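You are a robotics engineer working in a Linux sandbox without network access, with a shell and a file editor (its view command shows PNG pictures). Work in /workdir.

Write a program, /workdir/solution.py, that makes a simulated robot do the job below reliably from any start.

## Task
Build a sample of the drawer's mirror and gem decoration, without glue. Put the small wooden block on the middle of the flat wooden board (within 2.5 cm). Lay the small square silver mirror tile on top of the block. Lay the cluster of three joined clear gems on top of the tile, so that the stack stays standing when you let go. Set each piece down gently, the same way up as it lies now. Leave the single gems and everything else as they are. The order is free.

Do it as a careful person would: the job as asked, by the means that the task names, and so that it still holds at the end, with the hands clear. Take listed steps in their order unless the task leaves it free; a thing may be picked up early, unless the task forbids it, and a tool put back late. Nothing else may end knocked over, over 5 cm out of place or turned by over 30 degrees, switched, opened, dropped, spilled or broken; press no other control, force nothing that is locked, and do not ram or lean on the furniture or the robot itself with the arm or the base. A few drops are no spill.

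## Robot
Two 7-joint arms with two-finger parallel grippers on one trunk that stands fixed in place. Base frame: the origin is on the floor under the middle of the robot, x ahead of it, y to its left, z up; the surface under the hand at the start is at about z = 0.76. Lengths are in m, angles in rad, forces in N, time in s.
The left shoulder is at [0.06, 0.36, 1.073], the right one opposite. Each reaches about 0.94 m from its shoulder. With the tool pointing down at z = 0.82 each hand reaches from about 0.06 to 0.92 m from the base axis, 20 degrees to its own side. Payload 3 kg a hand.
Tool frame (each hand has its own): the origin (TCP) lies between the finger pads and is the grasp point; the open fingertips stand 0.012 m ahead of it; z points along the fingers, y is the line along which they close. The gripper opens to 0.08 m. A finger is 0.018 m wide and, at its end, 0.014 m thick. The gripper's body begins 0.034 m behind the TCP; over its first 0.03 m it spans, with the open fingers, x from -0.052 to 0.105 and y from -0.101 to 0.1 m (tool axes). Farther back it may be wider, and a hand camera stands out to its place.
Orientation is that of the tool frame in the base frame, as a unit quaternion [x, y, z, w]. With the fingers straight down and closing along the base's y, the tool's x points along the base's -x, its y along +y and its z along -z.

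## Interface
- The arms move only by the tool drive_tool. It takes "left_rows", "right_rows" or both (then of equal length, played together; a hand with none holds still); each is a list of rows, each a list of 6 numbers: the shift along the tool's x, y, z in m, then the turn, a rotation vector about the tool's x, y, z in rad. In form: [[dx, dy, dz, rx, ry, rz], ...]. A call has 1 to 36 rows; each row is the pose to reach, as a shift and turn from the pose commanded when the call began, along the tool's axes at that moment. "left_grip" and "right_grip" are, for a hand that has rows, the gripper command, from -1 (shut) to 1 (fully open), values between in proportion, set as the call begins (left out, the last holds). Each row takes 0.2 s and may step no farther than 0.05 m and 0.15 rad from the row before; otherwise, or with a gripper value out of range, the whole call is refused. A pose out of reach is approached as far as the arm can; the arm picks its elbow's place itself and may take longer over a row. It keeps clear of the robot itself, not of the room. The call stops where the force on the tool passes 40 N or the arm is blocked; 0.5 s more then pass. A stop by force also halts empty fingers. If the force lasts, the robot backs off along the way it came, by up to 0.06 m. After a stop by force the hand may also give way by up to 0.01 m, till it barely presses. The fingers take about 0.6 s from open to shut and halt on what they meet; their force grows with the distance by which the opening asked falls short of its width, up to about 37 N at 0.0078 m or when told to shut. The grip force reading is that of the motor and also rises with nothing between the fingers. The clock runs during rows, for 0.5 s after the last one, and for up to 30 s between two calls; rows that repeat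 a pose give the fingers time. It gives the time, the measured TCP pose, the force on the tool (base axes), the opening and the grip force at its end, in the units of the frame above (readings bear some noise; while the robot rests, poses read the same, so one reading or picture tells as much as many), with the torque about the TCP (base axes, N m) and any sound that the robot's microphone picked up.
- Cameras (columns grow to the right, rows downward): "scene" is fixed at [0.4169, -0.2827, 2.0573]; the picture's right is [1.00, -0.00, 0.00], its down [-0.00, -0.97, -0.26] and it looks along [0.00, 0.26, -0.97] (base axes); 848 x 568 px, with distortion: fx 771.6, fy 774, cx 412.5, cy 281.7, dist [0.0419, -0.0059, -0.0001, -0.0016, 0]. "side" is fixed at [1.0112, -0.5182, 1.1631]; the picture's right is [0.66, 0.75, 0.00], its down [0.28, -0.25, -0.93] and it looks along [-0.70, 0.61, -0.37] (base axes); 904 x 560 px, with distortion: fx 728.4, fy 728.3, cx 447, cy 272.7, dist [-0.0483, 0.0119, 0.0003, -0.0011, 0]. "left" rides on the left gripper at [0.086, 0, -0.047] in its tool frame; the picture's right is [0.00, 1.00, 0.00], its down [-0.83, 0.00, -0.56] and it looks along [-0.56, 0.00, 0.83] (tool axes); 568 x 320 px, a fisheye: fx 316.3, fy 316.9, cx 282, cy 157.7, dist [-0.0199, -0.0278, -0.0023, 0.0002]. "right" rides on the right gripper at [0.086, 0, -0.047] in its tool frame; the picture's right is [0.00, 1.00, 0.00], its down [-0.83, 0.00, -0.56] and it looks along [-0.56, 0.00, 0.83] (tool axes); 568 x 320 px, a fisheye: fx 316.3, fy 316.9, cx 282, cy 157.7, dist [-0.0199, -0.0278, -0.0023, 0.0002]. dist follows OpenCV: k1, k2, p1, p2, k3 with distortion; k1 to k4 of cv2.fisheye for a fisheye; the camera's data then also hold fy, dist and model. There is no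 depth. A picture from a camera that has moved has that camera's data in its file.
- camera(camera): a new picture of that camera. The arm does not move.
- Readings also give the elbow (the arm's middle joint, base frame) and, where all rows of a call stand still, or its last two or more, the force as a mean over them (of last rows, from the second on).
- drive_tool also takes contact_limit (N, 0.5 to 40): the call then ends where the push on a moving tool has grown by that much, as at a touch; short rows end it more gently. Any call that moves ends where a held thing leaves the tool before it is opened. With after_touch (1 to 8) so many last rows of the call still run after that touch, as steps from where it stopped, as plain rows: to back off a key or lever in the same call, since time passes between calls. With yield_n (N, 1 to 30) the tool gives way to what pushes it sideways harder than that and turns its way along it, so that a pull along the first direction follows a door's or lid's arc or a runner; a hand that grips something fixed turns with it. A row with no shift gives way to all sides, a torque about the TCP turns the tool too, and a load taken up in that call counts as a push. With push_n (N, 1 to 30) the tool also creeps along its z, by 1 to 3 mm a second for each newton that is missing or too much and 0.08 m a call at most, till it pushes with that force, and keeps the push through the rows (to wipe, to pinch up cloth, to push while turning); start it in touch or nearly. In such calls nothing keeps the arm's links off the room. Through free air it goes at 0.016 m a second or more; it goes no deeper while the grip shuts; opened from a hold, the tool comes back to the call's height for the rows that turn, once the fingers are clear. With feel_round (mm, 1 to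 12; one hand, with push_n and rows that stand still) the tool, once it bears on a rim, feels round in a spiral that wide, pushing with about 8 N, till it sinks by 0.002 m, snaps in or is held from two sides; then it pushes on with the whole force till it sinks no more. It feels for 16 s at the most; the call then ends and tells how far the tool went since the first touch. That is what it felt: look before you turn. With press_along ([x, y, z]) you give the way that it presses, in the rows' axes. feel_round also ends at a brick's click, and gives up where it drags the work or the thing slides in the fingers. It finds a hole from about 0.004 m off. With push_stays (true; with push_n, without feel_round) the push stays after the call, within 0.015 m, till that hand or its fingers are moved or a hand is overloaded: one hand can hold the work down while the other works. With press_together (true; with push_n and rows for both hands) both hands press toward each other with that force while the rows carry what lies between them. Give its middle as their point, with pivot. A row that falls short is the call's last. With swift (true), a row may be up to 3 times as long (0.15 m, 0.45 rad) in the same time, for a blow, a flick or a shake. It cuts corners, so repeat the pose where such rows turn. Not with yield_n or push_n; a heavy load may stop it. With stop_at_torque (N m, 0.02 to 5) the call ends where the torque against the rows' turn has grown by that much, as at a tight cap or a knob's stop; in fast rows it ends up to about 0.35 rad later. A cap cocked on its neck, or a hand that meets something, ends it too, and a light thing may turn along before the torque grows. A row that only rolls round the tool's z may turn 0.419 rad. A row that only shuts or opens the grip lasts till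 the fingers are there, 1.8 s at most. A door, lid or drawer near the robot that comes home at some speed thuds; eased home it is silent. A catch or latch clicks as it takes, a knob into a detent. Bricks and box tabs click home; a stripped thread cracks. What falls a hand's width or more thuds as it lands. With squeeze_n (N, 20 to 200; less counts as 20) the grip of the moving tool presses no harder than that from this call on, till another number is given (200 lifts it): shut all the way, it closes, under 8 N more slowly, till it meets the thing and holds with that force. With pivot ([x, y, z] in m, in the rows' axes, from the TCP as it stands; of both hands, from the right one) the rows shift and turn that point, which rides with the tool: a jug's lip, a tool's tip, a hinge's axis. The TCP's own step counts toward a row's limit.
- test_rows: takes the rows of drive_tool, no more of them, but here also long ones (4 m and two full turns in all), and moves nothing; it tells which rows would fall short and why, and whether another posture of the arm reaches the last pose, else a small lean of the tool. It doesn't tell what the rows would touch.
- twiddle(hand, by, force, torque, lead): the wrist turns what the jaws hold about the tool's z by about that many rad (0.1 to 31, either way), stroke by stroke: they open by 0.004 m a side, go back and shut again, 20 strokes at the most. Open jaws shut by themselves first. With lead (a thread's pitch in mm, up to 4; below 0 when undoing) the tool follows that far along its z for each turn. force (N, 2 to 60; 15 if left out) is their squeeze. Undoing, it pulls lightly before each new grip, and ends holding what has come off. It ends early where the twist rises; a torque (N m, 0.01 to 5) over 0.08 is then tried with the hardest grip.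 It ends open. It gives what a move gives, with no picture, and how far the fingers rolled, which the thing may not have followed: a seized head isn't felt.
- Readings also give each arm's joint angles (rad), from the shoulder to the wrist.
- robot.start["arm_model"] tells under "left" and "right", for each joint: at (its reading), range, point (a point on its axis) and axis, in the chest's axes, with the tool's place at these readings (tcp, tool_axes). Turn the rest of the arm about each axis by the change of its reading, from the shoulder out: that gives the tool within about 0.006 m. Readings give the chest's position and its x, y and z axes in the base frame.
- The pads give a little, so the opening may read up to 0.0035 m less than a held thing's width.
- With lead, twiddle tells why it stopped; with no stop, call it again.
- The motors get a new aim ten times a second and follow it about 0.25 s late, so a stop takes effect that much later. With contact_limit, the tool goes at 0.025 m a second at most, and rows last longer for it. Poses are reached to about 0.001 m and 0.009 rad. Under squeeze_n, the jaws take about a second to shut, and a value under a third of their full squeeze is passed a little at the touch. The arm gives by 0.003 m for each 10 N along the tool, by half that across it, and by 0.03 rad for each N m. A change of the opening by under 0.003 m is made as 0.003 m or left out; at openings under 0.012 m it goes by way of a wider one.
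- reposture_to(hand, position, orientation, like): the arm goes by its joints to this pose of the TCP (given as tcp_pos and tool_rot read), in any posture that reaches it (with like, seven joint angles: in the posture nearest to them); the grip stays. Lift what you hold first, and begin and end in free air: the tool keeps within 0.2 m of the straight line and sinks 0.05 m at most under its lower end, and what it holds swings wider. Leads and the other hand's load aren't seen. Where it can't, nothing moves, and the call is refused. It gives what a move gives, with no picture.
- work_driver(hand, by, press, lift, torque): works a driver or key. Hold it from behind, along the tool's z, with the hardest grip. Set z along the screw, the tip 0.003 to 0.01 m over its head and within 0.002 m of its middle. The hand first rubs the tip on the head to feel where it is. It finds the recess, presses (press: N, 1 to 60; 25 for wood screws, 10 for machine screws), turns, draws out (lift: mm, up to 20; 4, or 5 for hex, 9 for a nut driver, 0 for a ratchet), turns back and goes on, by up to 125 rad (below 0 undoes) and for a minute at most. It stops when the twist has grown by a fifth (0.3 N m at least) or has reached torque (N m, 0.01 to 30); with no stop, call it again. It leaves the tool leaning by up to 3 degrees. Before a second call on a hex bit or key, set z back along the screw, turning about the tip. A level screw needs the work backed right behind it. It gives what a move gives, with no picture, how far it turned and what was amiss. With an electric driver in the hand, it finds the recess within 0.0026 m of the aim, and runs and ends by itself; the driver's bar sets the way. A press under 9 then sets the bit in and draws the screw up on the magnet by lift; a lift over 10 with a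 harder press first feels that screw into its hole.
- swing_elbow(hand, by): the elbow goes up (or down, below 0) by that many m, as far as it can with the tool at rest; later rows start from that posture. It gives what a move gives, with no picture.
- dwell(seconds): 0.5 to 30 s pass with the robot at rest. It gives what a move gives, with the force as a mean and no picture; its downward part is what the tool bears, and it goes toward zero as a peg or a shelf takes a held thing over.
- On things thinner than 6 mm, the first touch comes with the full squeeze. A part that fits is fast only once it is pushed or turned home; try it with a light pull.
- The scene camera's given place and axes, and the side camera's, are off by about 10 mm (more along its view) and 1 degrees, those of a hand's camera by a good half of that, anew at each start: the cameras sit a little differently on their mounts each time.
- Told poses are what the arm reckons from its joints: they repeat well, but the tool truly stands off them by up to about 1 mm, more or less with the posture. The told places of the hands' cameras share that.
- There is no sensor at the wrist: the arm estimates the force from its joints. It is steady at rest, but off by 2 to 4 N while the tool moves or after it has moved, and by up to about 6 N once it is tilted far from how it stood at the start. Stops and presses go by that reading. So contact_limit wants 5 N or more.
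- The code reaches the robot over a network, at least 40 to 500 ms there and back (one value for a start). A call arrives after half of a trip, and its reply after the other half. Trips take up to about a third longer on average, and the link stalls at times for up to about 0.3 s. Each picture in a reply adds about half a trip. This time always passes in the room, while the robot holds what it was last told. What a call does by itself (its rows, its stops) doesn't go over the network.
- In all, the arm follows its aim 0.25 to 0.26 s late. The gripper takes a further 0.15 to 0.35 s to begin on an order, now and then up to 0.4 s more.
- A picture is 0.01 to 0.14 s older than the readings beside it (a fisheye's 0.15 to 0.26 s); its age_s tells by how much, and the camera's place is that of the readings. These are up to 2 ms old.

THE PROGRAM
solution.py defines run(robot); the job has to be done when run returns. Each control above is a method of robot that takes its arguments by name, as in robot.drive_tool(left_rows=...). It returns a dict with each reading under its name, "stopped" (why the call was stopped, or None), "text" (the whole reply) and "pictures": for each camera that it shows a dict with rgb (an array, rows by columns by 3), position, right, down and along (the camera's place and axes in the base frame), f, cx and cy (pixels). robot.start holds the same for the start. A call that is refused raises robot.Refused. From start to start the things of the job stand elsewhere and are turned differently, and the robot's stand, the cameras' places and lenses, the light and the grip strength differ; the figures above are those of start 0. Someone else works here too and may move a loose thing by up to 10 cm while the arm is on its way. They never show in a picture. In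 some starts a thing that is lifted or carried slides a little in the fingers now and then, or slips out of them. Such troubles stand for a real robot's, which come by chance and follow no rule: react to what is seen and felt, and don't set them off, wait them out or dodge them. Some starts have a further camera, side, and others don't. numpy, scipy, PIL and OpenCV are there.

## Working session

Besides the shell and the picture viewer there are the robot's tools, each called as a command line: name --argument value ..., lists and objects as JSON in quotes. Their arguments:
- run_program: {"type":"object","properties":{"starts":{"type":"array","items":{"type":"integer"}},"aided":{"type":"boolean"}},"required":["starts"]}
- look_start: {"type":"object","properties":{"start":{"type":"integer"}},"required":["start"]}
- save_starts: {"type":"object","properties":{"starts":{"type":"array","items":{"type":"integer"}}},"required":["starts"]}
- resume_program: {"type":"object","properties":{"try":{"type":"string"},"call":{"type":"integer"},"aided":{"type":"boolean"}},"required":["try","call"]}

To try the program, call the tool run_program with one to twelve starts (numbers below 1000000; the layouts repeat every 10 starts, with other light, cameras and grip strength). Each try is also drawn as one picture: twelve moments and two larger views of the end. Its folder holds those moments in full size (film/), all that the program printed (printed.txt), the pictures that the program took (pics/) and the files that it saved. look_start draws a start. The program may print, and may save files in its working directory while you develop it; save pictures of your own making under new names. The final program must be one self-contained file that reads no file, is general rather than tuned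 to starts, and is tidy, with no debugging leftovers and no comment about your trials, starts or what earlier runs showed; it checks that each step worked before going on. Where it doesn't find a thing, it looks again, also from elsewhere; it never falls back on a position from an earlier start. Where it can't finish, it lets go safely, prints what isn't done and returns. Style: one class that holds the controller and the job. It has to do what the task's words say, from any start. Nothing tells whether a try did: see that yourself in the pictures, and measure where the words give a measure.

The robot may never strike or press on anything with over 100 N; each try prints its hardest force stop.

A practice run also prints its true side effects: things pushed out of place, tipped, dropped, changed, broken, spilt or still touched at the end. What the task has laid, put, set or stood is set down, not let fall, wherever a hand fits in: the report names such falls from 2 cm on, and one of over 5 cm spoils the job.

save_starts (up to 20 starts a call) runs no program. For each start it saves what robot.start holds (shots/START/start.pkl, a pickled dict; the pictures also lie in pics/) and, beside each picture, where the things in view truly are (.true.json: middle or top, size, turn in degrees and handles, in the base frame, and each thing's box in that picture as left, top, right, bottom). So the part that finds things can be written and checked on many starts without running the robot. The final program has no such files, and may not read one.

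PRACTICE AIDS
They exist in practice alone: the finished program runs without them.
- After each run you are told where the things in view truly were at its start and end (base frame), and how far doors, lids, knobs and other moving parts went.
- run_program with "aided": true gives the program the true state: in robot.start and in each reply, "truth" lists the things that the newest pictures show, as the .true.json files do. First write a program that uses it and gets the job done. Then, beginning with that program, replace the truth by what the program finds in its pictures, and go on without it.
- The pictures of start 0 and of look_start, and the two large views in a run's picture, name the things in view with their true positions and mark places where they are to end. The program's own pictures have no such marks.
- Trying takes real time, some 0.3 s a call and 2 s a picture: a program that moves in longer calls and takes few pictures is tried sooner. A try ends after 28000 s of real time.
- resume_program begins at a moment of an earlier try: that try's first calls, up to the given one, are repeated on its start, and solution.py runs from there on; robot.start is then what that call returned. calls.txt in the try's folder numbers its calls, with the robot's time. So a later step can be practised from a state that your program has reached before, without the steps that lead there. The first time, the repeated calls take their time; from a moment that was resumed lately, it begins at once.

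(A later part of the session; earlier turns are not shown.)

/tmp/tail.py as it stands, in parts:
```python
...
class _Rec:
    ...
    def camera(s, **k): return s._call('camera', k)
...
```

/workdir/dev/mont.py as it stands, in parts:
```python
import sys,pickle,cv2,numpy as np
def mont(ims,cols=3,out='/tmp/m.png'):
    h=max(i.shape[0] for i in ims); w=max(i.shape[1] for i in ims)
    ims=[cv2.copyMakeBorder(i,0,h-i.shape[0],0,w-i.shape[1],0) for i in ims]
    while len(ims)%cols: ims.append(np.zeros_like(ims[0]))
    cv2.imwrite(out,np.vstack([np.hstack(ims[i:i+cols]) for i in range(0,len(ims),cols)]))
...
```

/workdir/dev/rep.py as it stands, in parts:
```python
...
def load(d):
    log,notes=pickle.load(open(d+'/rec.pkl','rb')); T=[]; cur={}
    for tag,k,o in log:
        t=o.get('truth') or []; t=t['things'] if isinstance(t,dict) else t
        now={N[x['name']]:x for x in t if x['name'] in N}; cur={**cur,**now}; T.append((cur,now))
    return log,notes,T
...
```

```bash
cd /workdir; cp dev/main.py solution.py; cat dev/tail.py; cat dev/x_drop.py; cat dev/ev.py
```

```text
# ======== development only ========
import pickle as _pickle, sys as _sys, time as _time, traceback as _tb
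class _Rec:
    def __init__(s, robot):
        s.r = robot; s.start = robot.start; s.Refused = robot.Refused; s.log = [('start', {}, dict(robot.start))]; s.notes = []
    def _call(s, name, k):
        f = _sys._getframe(2); chain = []
        while f and len(chain) < 9:
            if 'self' in f.f_locals and f.f_code.co_name not in ('send', 'drive', 'run', 'build', 'look_from'): chain.append(f.f_code.co_name)
            f = f.f_back
        o = getattr(s.r, name)(**k); s.log.append(('/'.join(chain[::-1]), k, dict(o))); return o
    def drive_tool(s, **k): return s._call('drive_tool', k)
    def camera(s, **k): return s._call('camera', k)
class _Dev(SampleBuilder):
    def note(s, *a): s.robot.notes.append((len(s.robot.log) - 1,) + a)
    def fit(s, view, piece, guess, reach, *a):
        r = super().fit(view, piece, guess, reach, *a); s.note('fit', _sys._getframe(1).f_code.co_name, piece, r[0], r[1].copy()); return r
    def measure_slide(s, view):
        super().measure_slide(view); s.note('held', '', s.held.piece, 0, s.held_pose())
    def calibrate(s, board):
        r = super().calibrate(board); s.note('cal', s.hand, r, s.mounts.get(s.hand), s.board); return r
    def board_moved(s, view):
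        r = super().board_moved(view); s.note('board', '', r, 0, s.board.copy()); return r
#EXTRA
def run(robot):
    rec = _Rec(robot); t = _time.process_time()
    try: _Dev(rec).run()
    except Exception: print(_tb.format_exc())
    finally:
        _pickle.dump((rec.log, rec.notes), open('rec.pkl', 'wb'))
        print('calls', len(rec.log), 'pics', sum('camera' in k for _, k, _ in rec.log), 'cpu %.0f' % (_time.process_time() - t))
    DROPS={'block':1,'tile':3,'cluster':3}
    def dropping(s):
        piece=s.held.piece; s.dropped=getattr(s,'dropped',Counter())
        if s.dropped[piece]>=s.DROPS[piece]: return
        s.dropped[piece]+=1
        s.rng=getattr(s,'rng',None) or np.random.default_rng(int(abs(s.robot.start['left_tcp_pos'][0])*1e5))
        here=s.held_pose()[:2]; loc=s.turned(here-s.board[:2],-s.board[2])
        k=(abs(loc)-BOARD_HALF).argmax(); p=np.clip(loc+s.rng.uniform(-.02,.02,2),-BOARD_HALF,BOARD_HALF)
        p[k]=np.sign(loc[k])*(BOARD_HALF[k]+s.rng.uniform(0.0,{'block':.011,'tile':.013,'cluster':.018}[piece]))
        xy=s.board[:2]+s.turned(p,s.board[2])
        s.move_piece(here,CARRY_LEVEL); s.move_piece(xy,CARRY_LEVEL,s.rng.uniform(-.6,.6))
        s.set_opening(s.reading('width')+0.006,rest=2); s.note('DROP',piece)
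        s.check_hold()
    def carry_block(s): s.dropping(); super().carry_block()
    def carry_to_stack(s): s.dropping(); super().carry_to_stack()
"""ev.py RUN [i0 i1]: compact story of a run"""
import sys; sys.path.insert(0,'/workdir/dev')
from rep import *
a=sys.argv[2:]; i0,i1=(int(a[0]),int(a[1])) if a else (0,9999)
log,notes,T=load(sys.argv[1]); by={}; prev={}
for n in notes: by.setdefault(n[0],[]).append(n[1:])
def phase(tag):
    for k in('calibrate','take_stock','find_board','set_aside','dropping','let_go','set_down','carry','pick','see_on_stack','find','park','survey'):
        if k in tag: return k
    return tag
cur=None; buf=[]; pics=0
def flush(i):
    global buf,pics
    s=''
    for n,x in T[i][0].items():
        key=(np.array(x['centre']),x['yaw'],x['tilt'])
        if n not in prev or np.linalg.norm(prev[n][0]-key[0])>0.0025 or abs(prev[n][2]-key[2])>3 or abs((prev[n][1]-key[1]+180)%360-180)>6:
            s+=f" |{n[:2]} {' '.join('%.0f'%(1000*v) for v in key[0])} y{key[1]:.0f}"+(f" t{key[2]}" if key[2]>2 else ''); prev[n]=key
    if cur and i0<=start<=i1 and (s or buf): print(start,cur+(f'[{pics}]' if pics>4 else ''),' '.join(buf[-5:]),s)
    buf=[]; pics=0
for i,(tag,k,o) in enumerate(log):
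    p=phase(tag)
    if p!=cur: flush(max(i-1,0)); cur=p; start=i
    pics+='camera' in k
    if o.get('stopped') and 'feel_down' not in tag: buf.append('STOP')
    F=[n for n in by.get(i,[]) if n[0] in('fit','held')]
    for n in F:
        e=err(n[2],n[4],T[i][0]); far=e is None or np.hypot(*e[:2])>20
        if not far or n[1]!='<listcomp>' and n[1]!='spot' and n[3]>0.45 or cur!='find': buf.append(f"{n[2][0]}{n[3]:.2f}"+('(far)' if far else '(%.0f %.0f %.0f)'%tuple(e[:3])))
    for n in by.get(i,[]):
        if n[0]=='board' and n[2]: buf.append('BOARDMOVED')
        if n[0]=='cal' and not n[2]: buf.append('CALFAIL')
        if n[0]=='grasp': buf.append(n[1])
flush(len(log)-1)
```

run_program --starts '[100,101,102,103,104,105,106,107,108,109]'

```text
start 100: the program ran to its end; ended at 245 s after 143 calls; force stops 0; side effects: none; picture: runs/013_start100/film.png
truly, at the start (base frame, m): wooden block middle [0.64, 0.292, 0.772], turned 8.0 degrees; trial board middle [0.522, 0.038, 0.764], turned -137.0 degrees; mirror tile middle [0.518, -0.268, 0.761], turned 168.0 degrees; gem cluster middle [0.452, 0.213, 0.763], turned 113.0 degrees; black gem middle [0.732, 0.405, 0.767], turned 67.0 degrees; orange gem middle [0.73, 0.442, 0.767], turned 91.0 degrees; clear gem middle [0.736, 0.288, 0.767], turned 154.0 degrees; clear gem middle [0.728, 0.263, 0.767], turned -137.0 degrees; black gem middle [0.752, 0.431, 0.767], turned -136.0 degrees; blue dish middle [0.755, 0.425, 0.773], turned -90.0 degrees; orange gem middle [0.759, 0.409, 0.767], turned -83.0 degrees; white dish middle [0.755, 0.275, 0.773], turned -90.0 degrees; clear gem middle [0.764, 0.293, 0.767], turned -67.0 degrees; blue gem middle [0.763, 0.452, 0.767],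 turned -90.0 degrees; clear gem middle [0.757, 0.271, 0.767], turned -133.0 degrees; clear gem middle [0.749, 0.247, 0.767], turned -8.0 degrees
truly, at the end (base frame, m): wooden block middle [0.52, 0.038, 0.781], turned 0.0 degrees; trial board middle [0.522, 0.038, 0.764], turned -137.0 degrees; mirror tile middle [0.52, 0.038, 0.794], turned 180.0 degrees; gem cluster middle [0.522, 0.039, 0.798], turned 117.0 degrees
truly, parts that move: glue gun trigger slides from 0 (shut) to 14 (open) mm: -0 at the start, -0 to -0 on the way, -0 at the end; glue gun switch slides from 0 (shut) to 10 (open) mm: 0 at the start, 0 to 0 on the way, 0 at the end
Done: block, tile and cluster stand stacked on the middle of the board.

start 101: the program ran to its end; ended at 212 s after 123 calls; force stops 0; side effects: none; picture: runs/013_start101/film.png
truly, at the start (base frame, m): wooden block middle [0.539, 0.427, 0.772], turned 133.0 degrees; trial board middle [0.605, 0.137, 0.764], turned -6.0 degrees; mirror tile middle [0.493, -0.065, 0.761], turned -163.0 degrees; gem cluster middle [0.608, 0.257, 0.763], turned -8.0 degrees; orange gem middle [0.73, 0.492, 0.767], turned 91.0 degrees; black gem middle [0.732, 0.455, 0.767], turned 67.0 degrees; black gem middle [0.752, 0.481, 0.767], turned -136.0 degrees; blue dish middle [0.755, 0.475, 0.773], turned -90.0 degrees; orange gem middle [0.759, 0.459, 0.767], turned -83.0 degrees; blue gem middle [0.763, 0.502, 0.767], turned -90.0 degrees; clear gem middle [0.736, 0.338, 0.767], turned 154.0 degrees; clear gem middle [0.728, 0.313, 0.767], turned -137.0 degrees; black gem middle [0.779, 0.473, 0.767], turned 165.0 degrees; green dish middle [0.755, 0.625, 0.773], turned -90.0 degrees; white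 dish middle [0.755, 0.325, 0.773], turned -90.0 degrees; clear gem middle [0.764, 0.343, 0.767], turned -67.0 degrees
truly, at the end (base frame, m): wooden block middle [0.603, 0.136, 0.781], turned -180.0 degrees; trial board middle [0.605, 0.137, 0.764], turned -6.0 degrees; mirror tile middle [0.605, 0.135, 0.794], turned -180.0 degrees; gem cluster middle [0.604, 0.131, 0.798], turned -1.0 degrees; hot glue gun plug middle [0.51, -0.938, 0.93], turned 180.0 degrees
truly, parts that move: glue gun switch slides from 0 (shut) to 10 (open) mm: 0 at the start, 0 to 0 on the way, 0 at the end
Done: block, tile and cluster stand stacked on the middle of the board.

start 102: the program ran to its end; ended at 280 s after 142 calls; force stops 0; side effects: none; picture: runs/013_start102/film.png
truly, at the start (base frame, m): wooden block middle [0.584, 0.368, 0.772], turned -97.0 degrees; trial board middle [0.673, 0.028, 0.764], turned 162.0 degrees; mirror tile middle [0.657, -0.335, 0.761], turned 90.0 degrees; gem cluster middle [0.748, 0.151, 0.763], turned 76.0 degrees; clear gem middle [0.878, 0.313, 0.767], turned -137.0 degrees; glue gun switch middle [0.955, -0.402, 0.887], slid to 0.0 (shut 0.0, open 0.01); clear gem middle [0.886, 0.338, 0.767], turned 154.0 degrees; black gem middle [0.882, 0.455, 0.767], turned 67.0 degrees; clear gem middle [0.899, 0.297, 0.767], turned -8.0 degrees; white dish middle [0.905, 0.325, 0.773], turned -90.0 degrees; clear gem middle [0.907, 0.321, 0.767], turned -133.0 degrees; orange gem middle [0.88, 0.492, 0.767], turned 91.0 degrees; glue stick middle [0.955, -0.452, 0.893], turned -90.0 degrees; clear gem middle [0.914, 0.343, 0.767], turned -67.0 degrees
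truly, at the end (base frame, m): wooden block middle [0.673, 0.028, 0.781], turned -90.0 degrees; trial board middle [0.673, 0.028, 0.764], turned 162.0 degrees; mirror tile middle [0.671, 0.028, 0.794], turned 90.0 degrees; gem cluster middle [0.675, 0.027, 0.798], turned 62.0 degrees
truly, parts that move: glue gun switch slides from 0 (shut) to 10 (open) mm: 0 at the start, 0 to 0 on the way, 0 at the end; glue gun trigger slides from 0 (shut) to 14 (open) mm: -0 at the start, -0 to -0 on the way, -0 at the end
Done: block, tile and cluster stand stacked on the middle of the board.

start 103: the program ran to its end; ended at 264 s after 143 calls; force stops 0; side effects: none; picture: runs/013_start103/film.png
truly, at the start (base frame, m): wooden block middle [0.636, 0.14, 0.772], turned -166.0 degrees; trial board middle [0.493, -0.04, 0.764], turned -73.0 degrees; mirror tile middle [0.44, -0.484, 0.761], turned -79.0 degrees; gem cluster middle [0.586, 0.114, 0.763], turned 166.0 degrees; clear gem middle [0.728, 0.213, 0.767], turned -137.0 degrees; clear gem middle [0.749, 0.197, 0.767], turned -8.0 degrees; clear gem middle [0.736, 0.238, 0.767], turned 154.0 degrees; white dish middle [0.755, 0.225, 0.773], turned -90.0 degrees; clear gem middle [0.757, 0.221, 0.767], turned -133.0 degrees; clear gem middle [0.764, 0.243, 0.767], turned -67.0 degrees; clear gem middle [0.785, 0.227, 0.767], turned -128.0 degrees; black gem middle [0.732, 0.355, 0.767], turned 67.0 degrees; orange gem middle [0.759, 0.359, 0.767], turned -83.0 degrees; blue dish middle [0.755, 0.375, 0.773], turned -90.0 degrees; orange gem middle [0.73, 0.392, 0.767], turned 91.0 degrees; black gem middle [0.752, 0.381, 0.767], turned -136.0 degrees
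truly, at the end (base frame, m): wooden block middle [0.492, -0.039, 0.781], turned -180.0 degrees; trial board middle [0.493, -0.04, 0.764], turned -73.0 degrees; mirror tile middle [0.492, -0.04, 0.794], turned -89.0 degrees; gem cluster middle [0.493, -0.037, 0.798], turned -178.0 degrees
truly, parts that move: glue gun switch slides from 0 (shut) to 10 (open) mm: 0 at the start, 0 to 0 on the way, 0 at the end; glue gun trigger slides from 0 (shut) to 14 (open) mm: -0 at the start, -0 to -0 on the way, -0 at the end
Done: block, tile and cluster stand stacked on the middle of the board.

start 104: the program ran to its end; ended at 232 s after 142 calls; force stops 0; side effects: none; picture: runs/013_start104/film.png
truly, at the start (base frame, m): wooden block middle [0.661, 0.171, 0.772], turned -172.0 degrees; trial board middle [0.616, -0.062, 0.764], turned -51.0 degrees; mirror tile middle [0.701, -0.425, 0.761], turned -85.0 degrees; gem cluster middle [0.684, 0.273, 0.763], turned 104.0 degrees; glue gun switch middle [0.855, -0.452, 0.887], slid to 0.0 (shut 0.0, open 0.01); clear gem middle [0.778, 0.263, 0.767], turned -137.0 degrees; glue stick middle [0.855, -0.502, 0.893], turned -90.0 degrees; clear gem middle [0.786, 0.288, 0.767], turned 155.0 degrees; clear gem middle [0.799, 0.247, 0.767], turned -8.0 degrees; white dish middle [0.805, 0.275, 0.773], turned -90.0 degrees; clear gem middle [0.807, 0.271, 0.767], turned -133.0 degrees; hot glue gun middle [0.855, -0.478, 0.832], turned 90.0 degrees; clear gem middle [0.814, 0.293, 0.767], turned -67.0 degrees; glue gun trigger middle [0.855, -0.48, 0.808], slid to -0.0 (shut 0.0, open 0.014); clear gem middle [0.835, 0.277, 0.767], turned -128.0 degrees; black gem middle [0.782, 0.405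, 0.767], turned 67.0 degrees
truly, at the end (base frame, m): wooden block middle [0.615, -0.062, 0.781], turned -180.0 degrees; trial board middle [0.616, -0.062, 0.764], turned -51.0 degrees; mirror tile middle [0.616, -0.062, 0.794], turned -90.0 degrees; gem cluster middle [0.619, -0.06, 0.798], turned 119.0 degrees
truly, parts that move: glue gun switch slides from 0 (shut) to 10 (open) mm: 0 at the start, 0 to 0 on the way, 0 at the end; glue gun trigger slides from 0 (shut) to 14 (open) mm: -0 at the start, -0 to -0 on the way, -0 at the end
Done: block, tile and cluster stand stacked on the middle of the board.

start 105: the program ran to its end; ended at 500 s after 346 calls; force stops 0; side effects: gem cluster tipped; picture: runs/013_start105/film.png
truly, at the start (base frame, m): wooden block middle [0.438, 0.034, 0.772], turned 166.0 degrees; trial board middle [0.528, -0.058, 0.764], turned -86.0 degrees; mirror tile middle [0.434, -0.253, 0.761], turned 42.0 degrees; gem cluster middle [0.475, 0.146, 0.763], turned 168.0 degrees; clear gem middle [0.728, 0.263, 0.767], turned -137.0 degrees; clear gem middle [0.736, 0.288, 0.767], turned 155.0 degrees; clear gem middle [0.749, 0.247, 0.767], turned -8.0 degrees; white dish middle [0.755, 0.275, 0.773], turned -90.0 degrees; clear gem middle [0.757, 0.271, 0.767], turned -133.0 degrees; clear gem middle [0.764, 0.293, 0.767], turned -67.0 degrees; clear gem middle [0.785, 0.277, 0.767], turned -128.0 degrees; black gem middle [0.732, 0.405, 0.767], turned 67.0 degrees; orange gem middle [0.759, 0.409, 0.767], turned -83.0 degrees; blue dish middle [0.755, 0.425, 0.773], turned -90.0 degrees; orange gem middle [0.73, 0.442, 0.767], turned 91.0 degrees; black gem middle [0.752, 0.431, 0.767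], turned -136.0 degrees
truly, at the end (base frame, m): wooden block middle [0.519, -0.061, 0.781], turned -175.0 degrees; trial board middle [0.528, -0.058, 0.764], turned -86.0 degrees; mirror tile middle [0.449, -0.107, 0.761], turned 95.0 degrees; gem cluster middle [0.54, -0.059, 0.785], turned -85.0 degrees
truly, parts that move: glue gun switch slides from 0 (shut) to 10 (open) mm: 0 at the start, 0 to 0 on the way, 0 at the end; glue gun trigger slides from 0 (shut) to 14 (open) mm: -0 at the start, -0 to -0 on the way, -0 at the end
Trying again: the board has moved.
Trying again: the cluster slipped out of the fingers.
Giving up: the cluster was not found.
Not done: the cluster could not be put in place.

start 106: the program ran to its end; ended at 216 s after 123 calls; force stops 0; side effects: none; picture: runs/013_start106/film.png
truly, at the start (base frame, m): wooden block middle [0.562, 0.497, 0.772], turned -118.0 degrees; trial board middle [0.66, 0.05, 0.764], turned 14.0 degrees; mirror tile middle [0.496, -0.22, 0.761], turned 26.0 degrees; gem cluster middle [0.504, 0.289, 0.763], turned -173.0 degrees; black gem middle [0.732, 0.455, 0.767], turned 67.0 degrees; orange gem middle [0.73, 0.492, 0.767], turned 91.0 degrees; clear gem middle [0.728, 0.313, 0.767], turned -137.0 degrees; clear gem middle [0.736, 0.338, 0.767], turned 155.0 degrees; black gem middle [0.752, 0.481, 0.767], turned -136.0 degrees; blue dish middle [0.755, 0.475, 0.773], turned -90.0 degrees; orange gem middle [0.759, 0.459, 0.767], turned -83.0 degrees; white dish middle [0.755, 0.325, 0.773], turned -90.0 degrees; clear gem middle [0.757, 0.321, 0.767], turned -133.0 degrees; clear gem middle [0.749, 0.297, 0.767], turned -8.0 degrees; clear gem middle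 [0.764, 0.343, 0.767], turned -67.0 degrees; blue gem middle [0.763, 0.502, 0.767], turned -90.0 degrees
truly, at the end (base frame, m): wooden block middle [0.659, 0.05, 0.781], turned -90.0 degrees; trial board middle [0.66, 0.05, 0.764], turned 13.0 degrees; mirror tile middle [0.66, 0.051, 0.794], turned 0.0 degrees; gem cluster middle [0.659, 0.055, 0.798], turned -178.0 degrees
truly, parts that move: glue gun switch slides from 0 (shut) to 10 (open) mm: 0 at the start, 0 to 0 on the way, 0 at the end; glue gun trigger slides from 0 (shut) to 14 (open) mm: -0 at the start, -0 to -0 on the way, -0 at the end
Done: block, tile and cluster stand stacked on the middle of the board.

start 107: the program ran to its end; ended at 330 s after 206 calls; force stops 0; side effects: none; picture: runs/013_start107/film.png
truly, at the start (base frame, m): wooden block middle [0.58, 0.473, 0.772], turned -15.0 degrees; trial board middle [0.579, -0.064, 0.764], turned -132.0 degrees; mirror tile middle [0.468, -0.327, 0.761], turned -69.0 degrees; gem cluster middle [0.49, 0.17, 0.763], turned -37.0 degrees; clear gem middle [0.728, 0.313, 0.767], turned -137.0 degrees; clear gem middle [0.736, 0.338, 0.767], turned 154.0 degrees; clear gem middle [0.749, 0.297, 0.767], turned -8.0 degrees; white dish middle [0.755, 0.325, 0.773], turned -90.0 degrees; clear gem middle [0.757, 0.321, 0.767], turned -133.0 degrees; clear gem middle [0.764, 0.343, 0.767], turned -67.0 degrees; clear gem middle [0.785, 0.327, 0.767], turned -128.0 degrees; black gem middle [0.732, 0.455, 0.767], turned 67.0 degrees; orange gem middle [0.759, 0.459, 0.767], turned -83.0 degrees; orange gem middle [0.73, 0.492, 0.767], turned 91.0 degrees; blue dish middle [0.755, 0.475, 0.773], turned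 -90.0 degrees; black gem middle [0.752, 0.481, 0.767], turned -136.0 degrees
truly, at the end (base frame, m): wooden block middle [0.578, -0.062, 0.781], turned 0.0 degrees; trial board middle [0.579, -0.063, 0.764], turned -131.0 degrees; mirror tile middle [0.577, -0.062, 0.794], turned -90.0 degrees; gem cluster middle [0.576, -0.064, 0.798], turned -59.0 degrees
truly, parts that move: glue gun switch slides from 0 (shut) to 10 (open) mm: 0 at the start, 0 to 0 on the way, 0 at the end; glue gun trigger slides from 0 (shut) to 14 (open) mm: -0 at the start, -0 to -0 on the way, -0 at the end
Trying again: the cluster slipped out of the fingers.
Trying again: the cluster slipped out of the fingers.
Done: block, tile and cluster stand stacked on the middle of the board.

start 108: the program ran to its end; ended at 483 s after 252 calls; force stops 0; side effects: none; picture: runs/013_start108/film.png
truly, at the start (base frame, m): wooden block middle [0.319, 0.321, 0.772], turned -165.0 degrees; trial board middle [0.445, -0.16, 0.764], turned 129.0 degrees; mirror tile middle [0.378, -0.315, 0.761], turned 59.0 degrees; gem cluster middle [0.456, 0.261, 0.763], turned -35.0 degrees; glue gun switch middle [0.655, -0.502, 0.887], slid to 0.0 (shut 0.0, open 0.01); clear gem middle [0.586, 0.238, 0.767], turned 154.0 degrees; clear gem middle [0.578, 0.213, 0.767], turned -137.0 degrees; black gem middle [0.582, 0.355, 0.767], turned 67.0 degrees; white dish middle [0.605, 0.225, 0.773], turned -90.0 degrees; clear gem middle [0.614, 0.243, 0.767], turned -67.0 degrees; clear gem middle [0.607, 0.221, 0.767], turned -133.0 degrees; clear gem middle [0.599, 0.197, 0.767], turned -8.0 degrees; orange gem middle [0.58, 0.392, 0.767], turned 91.0 degrees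; orange gem middle [0.609, 0.359, 0.767], turned -83.0 degrees; blue dish middle [0.605, 0.375, 0.773], turned -90.0 degrees; black gem middle [0.602, 0.381, 0.767], turned -136.0 degrees
truly, at the end (base frame, m): wooden block middle [0.521, -0.129, 0.781], turned 179.0 degrees; trial board middle [0.527, -0.129, 0.764], turned 132.0 degrees; mirror tile middle [0.521, -0.131, 0.794], turned 90.0 degrees; gem cluster middle [0.516, -0.134, 0.798], turned -54.0 degrees; glue stick middle [0.655, -0.552, 0.893], turned -90.0 degrees; glue gun switch middle [0.655, -0.502, 0.887], slid to 0.0 (shut 0.0, open 0.01); green dish middle [0.605, 0.525, 0.773], turned -90.0 degrees; hot glue gun middle [0.655, -0.528, 0.832], turned 90.0 degrees; orange gem middle [0.58, 0.392, 0.767], turned 91.0 degrees; glue gun trigger middle [0.655, -0.53, 0.808], slid to -0.0 (shut 0.0, open 0.014); black gem middle [0.582, 0.355, 0.767], turned 67.0 degrees; black gem middle [0.602, 0.381, 0.767], turned -136.0 degrees; blue gem middle [0.613, 0.402, 0.767], turned -90.0 degrees
truly, parts that move: glue gun switch slides from 0 (shut) to 10 (open) mm: 0 at the start, 0 to 0 on the way, 0 at the end; glue gun trigger slides from 0 (shut) to 14 (open) mm: -0 at the start, -0 to -0 on the way, -0 at the end
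Trying again: the block slipped out of the fingers.
Trying again: the tile slipped out of the fingers.
Trying again: the tile slipped out of the fingers.
Done: block, tile and cluster stand stacked on the middle of the board.

start 109: the program ran to its end; ended at 330 s after 206 calls; force stops 0; side effects: none; picture: runs/013_start109/film.png
truly, at the start (base frame, m): wooden block middle [0.44, 0.295, 0.772], turned -107.0 degrees; trial board middle [0.571, -0.059, 0.764], turned 116.0 degrees; mirror tile middle [0.503, -0.212, 0.761], turned -133.0 degrees; gem cluster middle [0.591, 0.187, 0.763], turned 100.0 degrees; clear gem middle [0.728, 0.263, 0.767], turned -137.0 degrees; clear gem middle [0.736, 0.288, 0.767], turned 154.0 degrees; black gem middle [0.732, 0.405, 0.767], turned 67.0 degrees; white dish middle [0.755, 0.275, 0.773], turned -90.0 degrees; clear gem middle [0.749, 0.247, 0.767], turned -8.0 degrees; clear gem middle [0.757, 0.271, 0.767], turned -133.0 degrees; clear gem middle [0.764, 0.293, 0.767], turned -67.0 degrees; orange gem middle [0.73, 0.442, 0.767], turned 91.0 degrees; orange gem middle [0.759, 0.409, 0.767], turned -83.0 degrees; blue dish middle [0.755, 0.425, 0.773], turned -90.0 degrees; black gem middle [0.752, 0.431, 0.767], turned -136.0 degrees; clear gem middle [0.785, 0.277, 0.767], turned -128.0 degrees
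truly, at the end (base frame, m): wooden block middle [0.569, -0.059, 0.781], turned -90.0 degrees; trial board middle [0.571, -0.059, 0.764], turned 116.0 degrees; mirror tile middle [0.571, -0.059, 0.794], turned -90.0 degrees; gem cluster middle [0.575, -0.056, 0.798], turned 120.0 degrees
truly, parts that move: glue gun switch slides from 0 (shut) to 10 (open) mm: 0 at the start, 0 to 0 on the way, 0 at the end; glue gun trigger slides from 0 (shut) to 14 (open) mm: -0 at the start, -0 to -0 on the way, -0 at the end
Trying again: the block is no longer where it was.
Done: block, tile and cluster stand stacked on the middle of the board.
```

View /workdir/runs/013_start105/film.png

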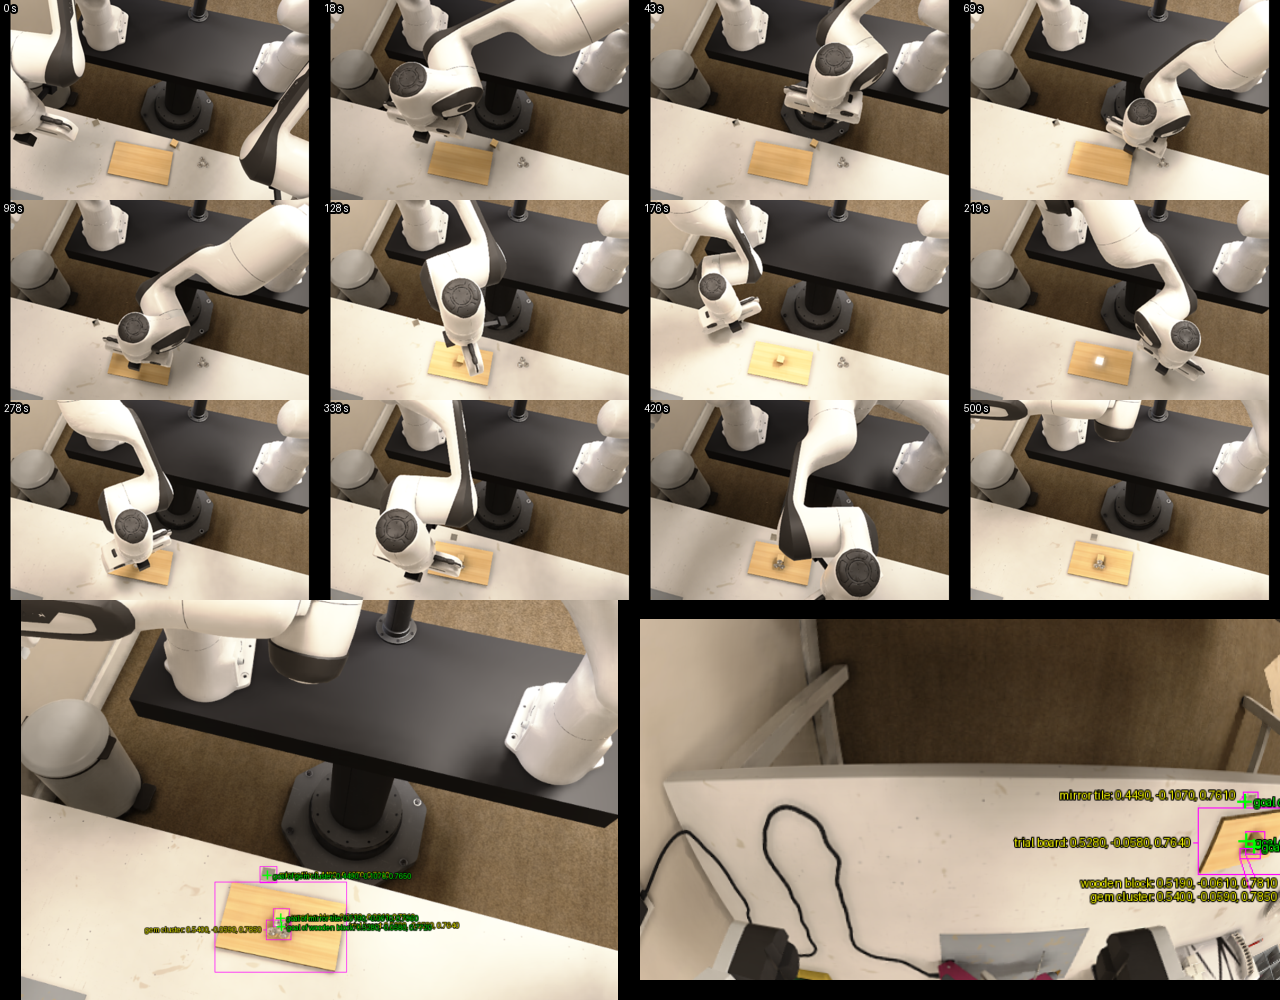

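```bash
cd /workdir/runs/013_start105; ls; ls pics | grep png | tr '\n' ' ' | cut -c1-1500; sed -n 100,175p calls.txt | cut -c1-200
```

```text
calls.txt
film
film.png
pics
printed.txt
solution.py
000_left.png 000_right.png 000_scene.png 000_side.png 004_scene.png 007_left.png 010_left.png 015_left.png 020_left.png 023_left.png 027_left.png 031_left.png 033_left.png 035_left.png 039_left.png 043_left.png 056_left.png 058_left.png 063_left.png 067_left.png 070_left.png 074_left.png 076_left.png 078_left.png 081_left.png 086_right.png 090_right.png 094_right.png 099_right.png 102_right.png 105_right.png 109_right.png 111_right.png 113_right.png 117_right.png 121_right.png 134_right.png 146_right.png 148_right.png 151_right.png 153_right.png 155_right.png 159_right.png 162_right.png 176_right.png 184_right.png 188_right.png 190_right.png 192_right.png 194_right.png 197_right.png 199_right.png 202_right.png 204_right.png 207_right.png 209_right.png 211_right.png 213_right.png 217_right.png 219_right.png 221_right.png 223_right.png 227_right.png 229_right.png 232_right.png 235_right.png 237_right.png 239_right.png 241_right.png 244_right.png 246_right.png 248_right.png 250_scene.png 252_right.png 254_right.png 256_right.png 258_right.png 260_right.png 262_right.png 265_right.png 267_right.png 269_right.png 272_right.png 274_right.png 277_right.png 281_right.png 283_right.png 285_right.png 287_right.png 289_right.png 292_right.png 295_left.png 297_left.png 299_left.png 301_left.png 303_left.png 306_left.png 308_left.png 310_left.png 312_left.png 314_left.png 316_left.png 318_left.png 320_left.png 322_left.png 324_left.png 327_left.png 329_left.png 331_left.png 334_left.png 3
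100 165.2 s drive_tool
101 167.6 s drive_tool
102 170.3 s drive_tool
103 175.9 s drive_tool
104 177.1 s drive_tool
105 178.8 s drive_tool
106 180.0 s drive_tool
107 180.8 s drive_tool
108 183.3 s drive_tool
109 184.5 s drive_tool
110 184.6 s camera
111 185.8 s drive_tool
112 186.9 s drive_tool
113 190.6 s drive_tool
114 191.5 s drive_tool
115 192.7 s drive_tool
116 194.5 s drive_tool
117 195.3 s drive_tool
118 196.3 s drive_tool
119 197.7 s drive_tool
120 197.8 s camera
121 198.9 s drive_tool
122 199.0 s camera
123 200.4 s drive_tool
124 202.4 s drive_tool
125 202.5 s camera
126 204.1 s drive_tool
127 204.3 s camera
128 205.8 s drive_tool
129 205.9 s camera
130 207.3 s drive_tool
131 210.9 s drive_tool
132 210.9 s camera
133 212.6 s drive_tool
134 217.4 s drive_tool
135 217.5 s camera
136 218.8 s drive_tool
137 219.8 s drive_tool
138 222.2 s drive_tool
139 225.2 s drive_tool
140 226.1 s drive_tool
141 227.3 s drive_tool
142 228.3 s drive_tool
143 229.5 s drive_tool
144 230.3 s drive_tool
145 232.7 s drive_tool
146 233.8 s drive_tool
147 233.9 s camera
148 235.1 s drive_tool
149 236.2 s drive_tool
150 236.9 s drive_tool
151 238.7 s drive_tool
152 240.1 s drive_tool
153 241.1 s drive_tool
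154 242.8 s drive_tool
155 242.9 s camera
156 244.4 s drive_tool
157 249.7 s drive_tool
158 249.8 s camera
159 251.0 s drive_tool
160 251.1 s camera
161 253.3 s drive_tool
162 253.4 s camera
163 256.9 s drive_tool
164 257.0 s camera
165 259.2 s drive_tool
166 260.4 s drive_tool
167 260.5 s camera
168 261.7 s drive_tool
169 261.8 s camera
170 263.9 s drive_tool
171 264.0 s camera
172 267.3 s drive_tool
173 267.4 s camera
174 269.6 s drive_tool
175 270.7 s drive_tool
```

```bash
cd /workdir/runs/013_start105; cat > /workdir/dev/mp.py <<'E'
"""mp.py RUN n n n ...: montage of a try's own pictures"""
import sys,glob,cv2,numpy as np
run=sys.argv[1]; ims=[]
for n in sys.argv[2:]:
    f=glob.glob(f'/workdir/runs/{run}/pics/{int(n):03d}_*.png')[0]
    im=cv2.resize(cv2.imread(f),(568,320)); cv2.putText(im,n,(5,20),0,.7,(0,0,255),2); ims.append(im)
while len(ims)%3: ims.append(ims[0]*0)
cv2.imwrite('/tmp/m.png',np.vstack([np.hstack(ims[i:i+3]) for i in range(0,len(ims),3)]))
E
python /workdir/dev/mp.py 013_start105 134 146 148 159 162 176 184 188 190; python - <<'E'
import json,glob
for n in (134,146,148,159,162,176,184,188):
    f=glob.glob(f'/workdir/runs/013_start105/pics/{n:03d}_*.json')[0]; d=json.load(open(f)); print(n,{k:d[k] for k in d if k in('position','time_s','age_s')})
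E
head -3 calls.txt
```

```text
134 {'position': [0.486, -0.0877, 0.8349], 'age_s': 0.239}
146 {'position': [0.4394, -0.0618, 0.8999], 'age_s': 0.259}
148 {'position': [0.4399, -0.0614, 0.9695], 'age_s': 0.232}
159 {'position': [0.3872, 0.1396, 0.9484], 'age_s': 0.249}
162 {'position': [0.3937, 0.1675, 0.8477], 'age_s': 0.257}
176 {'position': [0.4909, -0.0361, 0.8356], 'age_s': 0.243}
184 {'position': [0.4118, -0.0625, 1.0183], 'age_s': 0.23}
188 {'position': [0.4434, -0.0627, 0.9021], 'age_s': 0.26}
1 2.8 s drive_tool
2 6.0 s drive_tool
3 6.1 s camera
```

View /tmp/m.png

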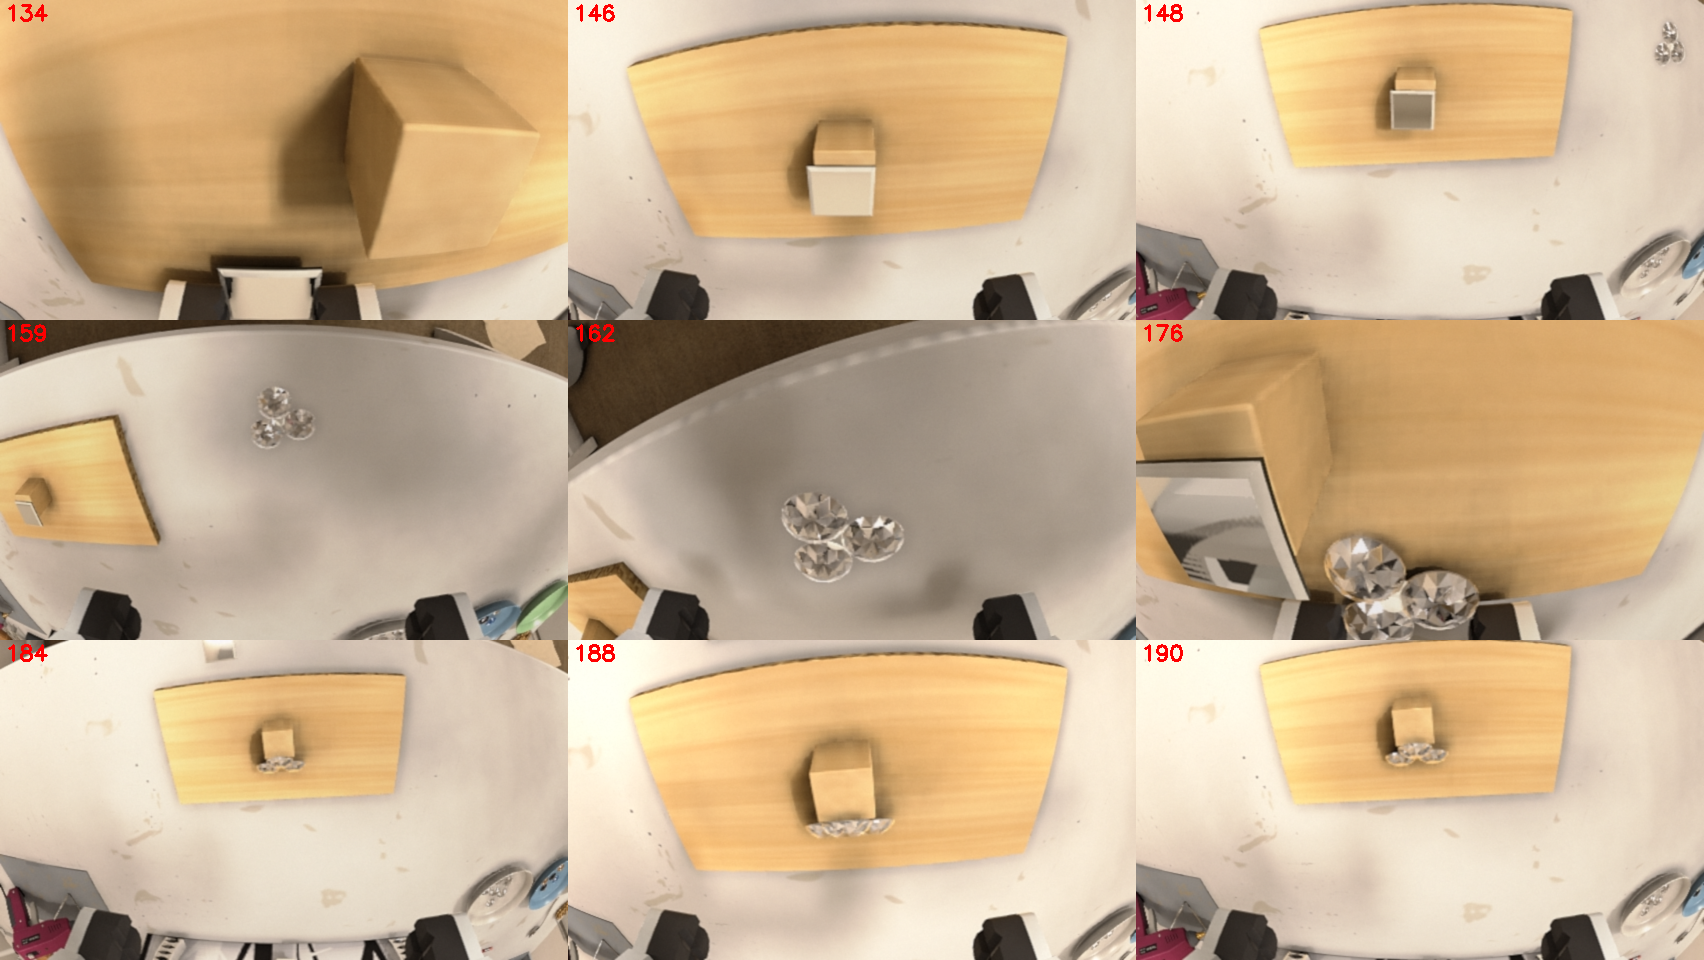

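```bash
cd /workdir/dev; cat build.sh; ./build.sh; cat rep.py
```

```text
#!/bin/bash
# usage: build.sh [extra.py]  -> dev build of solution.py
cd /workdir
if [ -n "$1" ]; then sed "/^#EXTRA/r $1" dev/tail.py > /tmp/tail.py; else cp dev/tail.py /tmp/tail.py; fi
cat dev/main.py /tmp/tail.py > solution.py; python -m py_compile solution.py && rm -rf __pycache__; wc -l dev/main.py
1019 dev/main.py
"""rep.py RUN [-a] [i0 i1]: what the program saw against the truth."""
import sys,pickle,numpy as np
N={'wooden block':'block','mirror tile':'tile','gem cluster':'cluster','trial board':'board'}
H={'block':0.024,'tile':0.002,'cluster':0.006}; P={'block':90,'tile':90,'cluster':120}
def load(d):
    log,notes=pickle.load(open(d+'/rec.pkl','rb')); T=[]; cur={}
    for tag,k,o in log:
        t=o.get('truth') or []; t=t['things'] if isinstance(t,dict) else t
        now={N[x['name']]:x for x in t if x['name'] in N}; cur={**cur,**now}; T.append((cur,now))
    return log,notes,T
def true_pose(n,x):
    c=np.array(x['centre']); a=np.radians(x['yaw'])
    if n=='cluster': c[:2]+=0.00295*np.array([-np.sin(a),np.cos(a)])
    return np.r_[c[:2],c[2]-H[n]/2,a-np.pi/2]
def err(n,pose,t):
    if n not in t: return None
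    q=true_pose(n,t[n]); d=(pose-q)[:3]*1000
    return np.r_[d,(np.degrees(pose[3]-q[3])+P[n]/2)%P[n]-P[n]/2]
if __name__=='__main__':
    a=[x for x in sys.argv[2:] if x[0]!='-']; i0,i1=(int(a[0]),int(a[1])) if a else (0,9999)
    log,notes,T=load(sys.argv[1]); by={}; prev={}
    for n in notes: by.setdefault(n[0],[]).append(n[1:])
    for i,(tag,k,o) in enumerate(log):
        s=''
        h='left' if 'left_rows' in k else 'right' if 'right_rows' in k else None
        if h and ('-a' in sys.argv or o['stopped']): s+=f" {h[0]} t{o['time_s']} {o[h+'_tcp_pos']} w{o[h+'_width']} g{o[h+'_gripper_force']} F{o[h+'_ft_force'][2]}"+(' STOP '+o['stopped'].split(': ',1)[-1][:32] if o['stopped'] else '')
        for n in by.get(i,[]):
            if n[0] in('fit','held'):
                e=err(n[2],n[4],T[i][0]); s+=f" {n[0][0]}:{n[2][0]} {n[3]:.2f}"+(str(n[4].round(3)) if e is None else '(far)' if np.hypot(*e[:2])>20 else '(%.1f %.1f %.0f %.0f°)'%tuple(e))
            elif n[0]=='cal': s+=f" cal {n[1]} {n[2]}"+(f" err {np.round((n[4][:2]-T[i][0]['board']['centre'][:2])*1000,1)}" if n[2] and 'board' in T[i][0] else '')
            elif n[0]=='board': s+=f" board MOVED {n[4].round(3)}" if n[2] else ''
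            else: s+=' '+str(n)
        if '-t' in sys.argv:
            for n,x in T[i][1].items():
                key=(x['centre'],x['yaw'],x['tilt'])
                if prev.get(n)!=key: s+=f' |{n} {key}'
                prev[n]=key
        if s and i0<=i<=i1: print(i,tag.replace('lay/','').replace('/look','')+s)
```

run_program --starts '[105]' --aided true

```text
start 105: the program ran to its end; ended at 389 s after 251 calls; force stops 0; side effects: none; picture: runs/014_start105/film.png
truly, at the start (base frame, m): wooden block middle [0.438, 0.034, 0.772], turned 166.0 degrees; trial board middle [0.528, -0.058, 0.764], turned -86.0 degrees; mirror tile middle [0.434, -0.253, 0.761], turned 42.0 degrees; gem cluster middle [0.475, 0.146, 0.763], turned 168.0 degrees; clear gem middle [0.728, 0.263, 0.767], turned -137.0 degrees; clear gem middle [0.736, 0.288, 0.767], turned 155.0 degrees; clear gem middle [0.749, 0.247, 0.767], turned -8.0 degrees; white dish middle [0.755, 0.275, 0.773], turned -90.0 degrees; clear gem middle [0.757, 0.271, 0.767], turned -133.0 degrees; clear gem middle [0.764, 0.293, 0.767], turned -67.0 degrees; clear gem middle [0.785, 0.277, 0.767], turned -128.0 degrees; black gem middle [0.732, 0.405, 0.767], turned 67.0 degrees; orange gem middle [0.759, 0.409, 0.767], turned -83.0 degrees; blue dish middle [0.755, 0.425, 0.773], turned -90.0 degrees; orange gem middle [0.73, 0.442, 0.767], turned 91.0 degrees; black gem middle [0.752, 0.431, 0.767], turned -136.0 degrees
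truly, at the end (base frame, m): wooden block middle [0.528, -0.058, 0.781], turned -179.0 degrees; trial board middle [0.528, -0.058, 0.764], turned -86.0 degrees; mirror tile middle [0.531, -0.06, 0.794], turned 0.0 degrees; gem cluster middle [0.526, -0.057, 0.798], turned -178.0 degrees
truly, parts that move: glue gun switch slides from 0 (shut) to 10 (open) mm: 0 at the start, 0 to 0 on the way, 0 at the end; glue gun trigger slides from 0 (shut) to 14 (open) mm: -0 at the start, -0 to -0 on the way, -0 at the end
Trying again: the block is no longer where it was.
Trying again: the block slipped out of the fingers.
Trying again: the cluster slipped out of the fingers.
Done: block, tile and cluster stand stacked on the middle of the board.
calls 252 pics 64 cpu 26
```

```bash
cd /workdir; cat > solution.py <<'E'
def run(robot):
    print({k:robot.start[k] for k in ('time_s','right_tcp_pos','right_width','right_gripper_force','right_ft_force','stopped') if k in robot.start})
    print(robot.start.get('text','')[:600])
    for cam in ('right','side'):
        o=robot.camera(camera=cam); t=o['truth']; t=t['things'] if isinstance(t,dict) else t
        for x in t:
            if x['name'] in ('wooden block','mirror tile','gem cluster','trial board'): print(cam,x['name'],x['centre'],x['yaw'],x['tilt'])
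E
```

```text
(no output)
```

resume_program --try "013_start105" --call 146 --aided true

```text
start 105: the program ran to its end; ended at 234 s after 2 calls; force stops 0; side effects: gem cluster is still touched; gem cluster does not stay where it was left; picture: runs/015_start105/film.png
truly, at the start (base frame, m): wooden block middle [0.438, 0.034, 0.772], turned 166.0 degrees; trial board middle [0.528, -0.058, 0.764], turned -86.0 degrees; mirror tile middle [0.434, -0.253, 0.761], turned 42.0 degrees; gem cluster middle [0.475, 0.146, 0.763], turned 168.0 degrees; clear gem middle [0.728, 0.263, 0.767], turned -137.0 degrees; clear gem middle [0.736, 0.288, 0.767], turned 155.0 degrees; clear gem middle [0.749, 0.247, 0.767], turned -8.0 degrees; white dish middle [0.755, 0.275, 0.773], turned -90.0 degrees; clear gem middle [0.757, 0.271, 0.767], turned -133.0 degrees; clear gem middle [0.764, 0.293, 0.767], turned -67.0 degrees; clear gem middle [0.785, 0.277, 0.767], turned -128.0 degrees; black gem middle [0.732, 0.405, 0.767], turned 67.0 degrees; orange gem middle [0.759, 0.409, 0.767], turned -83.0 degrees; blue dish middle [0.755, 0.425, 0.773], turned -90.0 degrees; orange gem middle [0.73, 0.442, 0.767], turned 91.0 degrees; black gem middle [0.752, 0.431, 0.767], turned -136.0 degrees
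truly, at the end (base frame, m): wooden block middle [0.522, -0.06, 0.781], turned -180.0 degrees; trial board middle [0.528, -0.058, 0.764], turned -86.0 degrees; mirror tile middle [0.529, -0.061, 0.794], turned 0.0 degrees; gem cluster middle [0.57, -0.036, 0.777], turned -175.0 degrees; clear gem middle [0.749, 0.247, 0.767], turned -8.0 degrees; clear gem middle [0.728, 0.263, 0.767], turned -137.0 degrees; clear gem middle [0.757, 0.271, 0.767], turned -133.0 degrees; white dish middle [0.755, 0.275, 0.773], turned -90.0 degrees; clear gem middle [0.736, 0.288, 0.767], turned 155.0 degrees; clear gem middle [0.785, 0.277, 0.767], turned -128.0 degrees; clear gem middle [0.764, 0.293, 0.767], turned -67.0 degrees; trimmed drawer middle [1.007, -0.05, 0.841], turned -90.0 degrees
truly, parts that move: glue gun switch slides from 0 (shut) to 10 (open) mm: 0 at the start, 0 to 0 on the way, 0 at the end; glue gun trigger slides from 0 (shut) to 14 (open) mm: -0 at the start, -0 to -0 on the way, -0 at the end
{'time_s': 233.8, 'right_tcp_pos': [0.577, -0.0347, 0.7881], 'right_width': 0.0349, 'right_gripper_force': 19.6, 'right_ft_force': [0.4, 1.2, 1.5], 'stopped': None}
time_s: 233.8
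left_tcp_pos: [0.2984, 0.5488, 1.0515]
left_tool_rot: [-0.001, 1.0, 0.0, 0.001]
left_ft_force: [1.8, 0.0, 0.9]
left_torque: [0.08, 0.28, 0.07]
left_width: 0.0799
left_gripper_force: 0.1
left_joint angles: [-0.284, -0.836, -0.367, 2.806, -0.295, 1.15, -0.414]
left_elbow: [-0.124, 0.3369, 1.3421]
right_tcp_pos: [0.577, -0.0347, 0.7881]
right_tool_rot: [-0.001, 1.0, -0.001, 0.001]
right_ft_force: [0.4, 1.2, 1.5]
right_torque: [-0.1, 0.34, 0.13]
right_width: 0.0349
right_gripper_force: 19.6
right_joint angles: [0.433, 0.634, 0.126, 1.965, -0.147, 0.552, 0.658]
right_elbow: [0.2849, -
right wooden block [0.522, -0.06, 0.781] -180.0 0
right trial board [0.528, -0.058, 0.764] -86.0 0
right mirror tile [0.529, -0.061, 0.794] 0.0 0
right gem cluster [0.57, -0.035, 0.778] -175.0 12
side wooden block [0.522, -0.06, 0.781] -180.0 0
side trial board [0.528, -0.058, 0.764] -86.0 0
side mirror tile [0.529, -0.061, 0.794] 0.0 0
side gem cluster [0.57, -0.036, 0.778] -175.0 12
```

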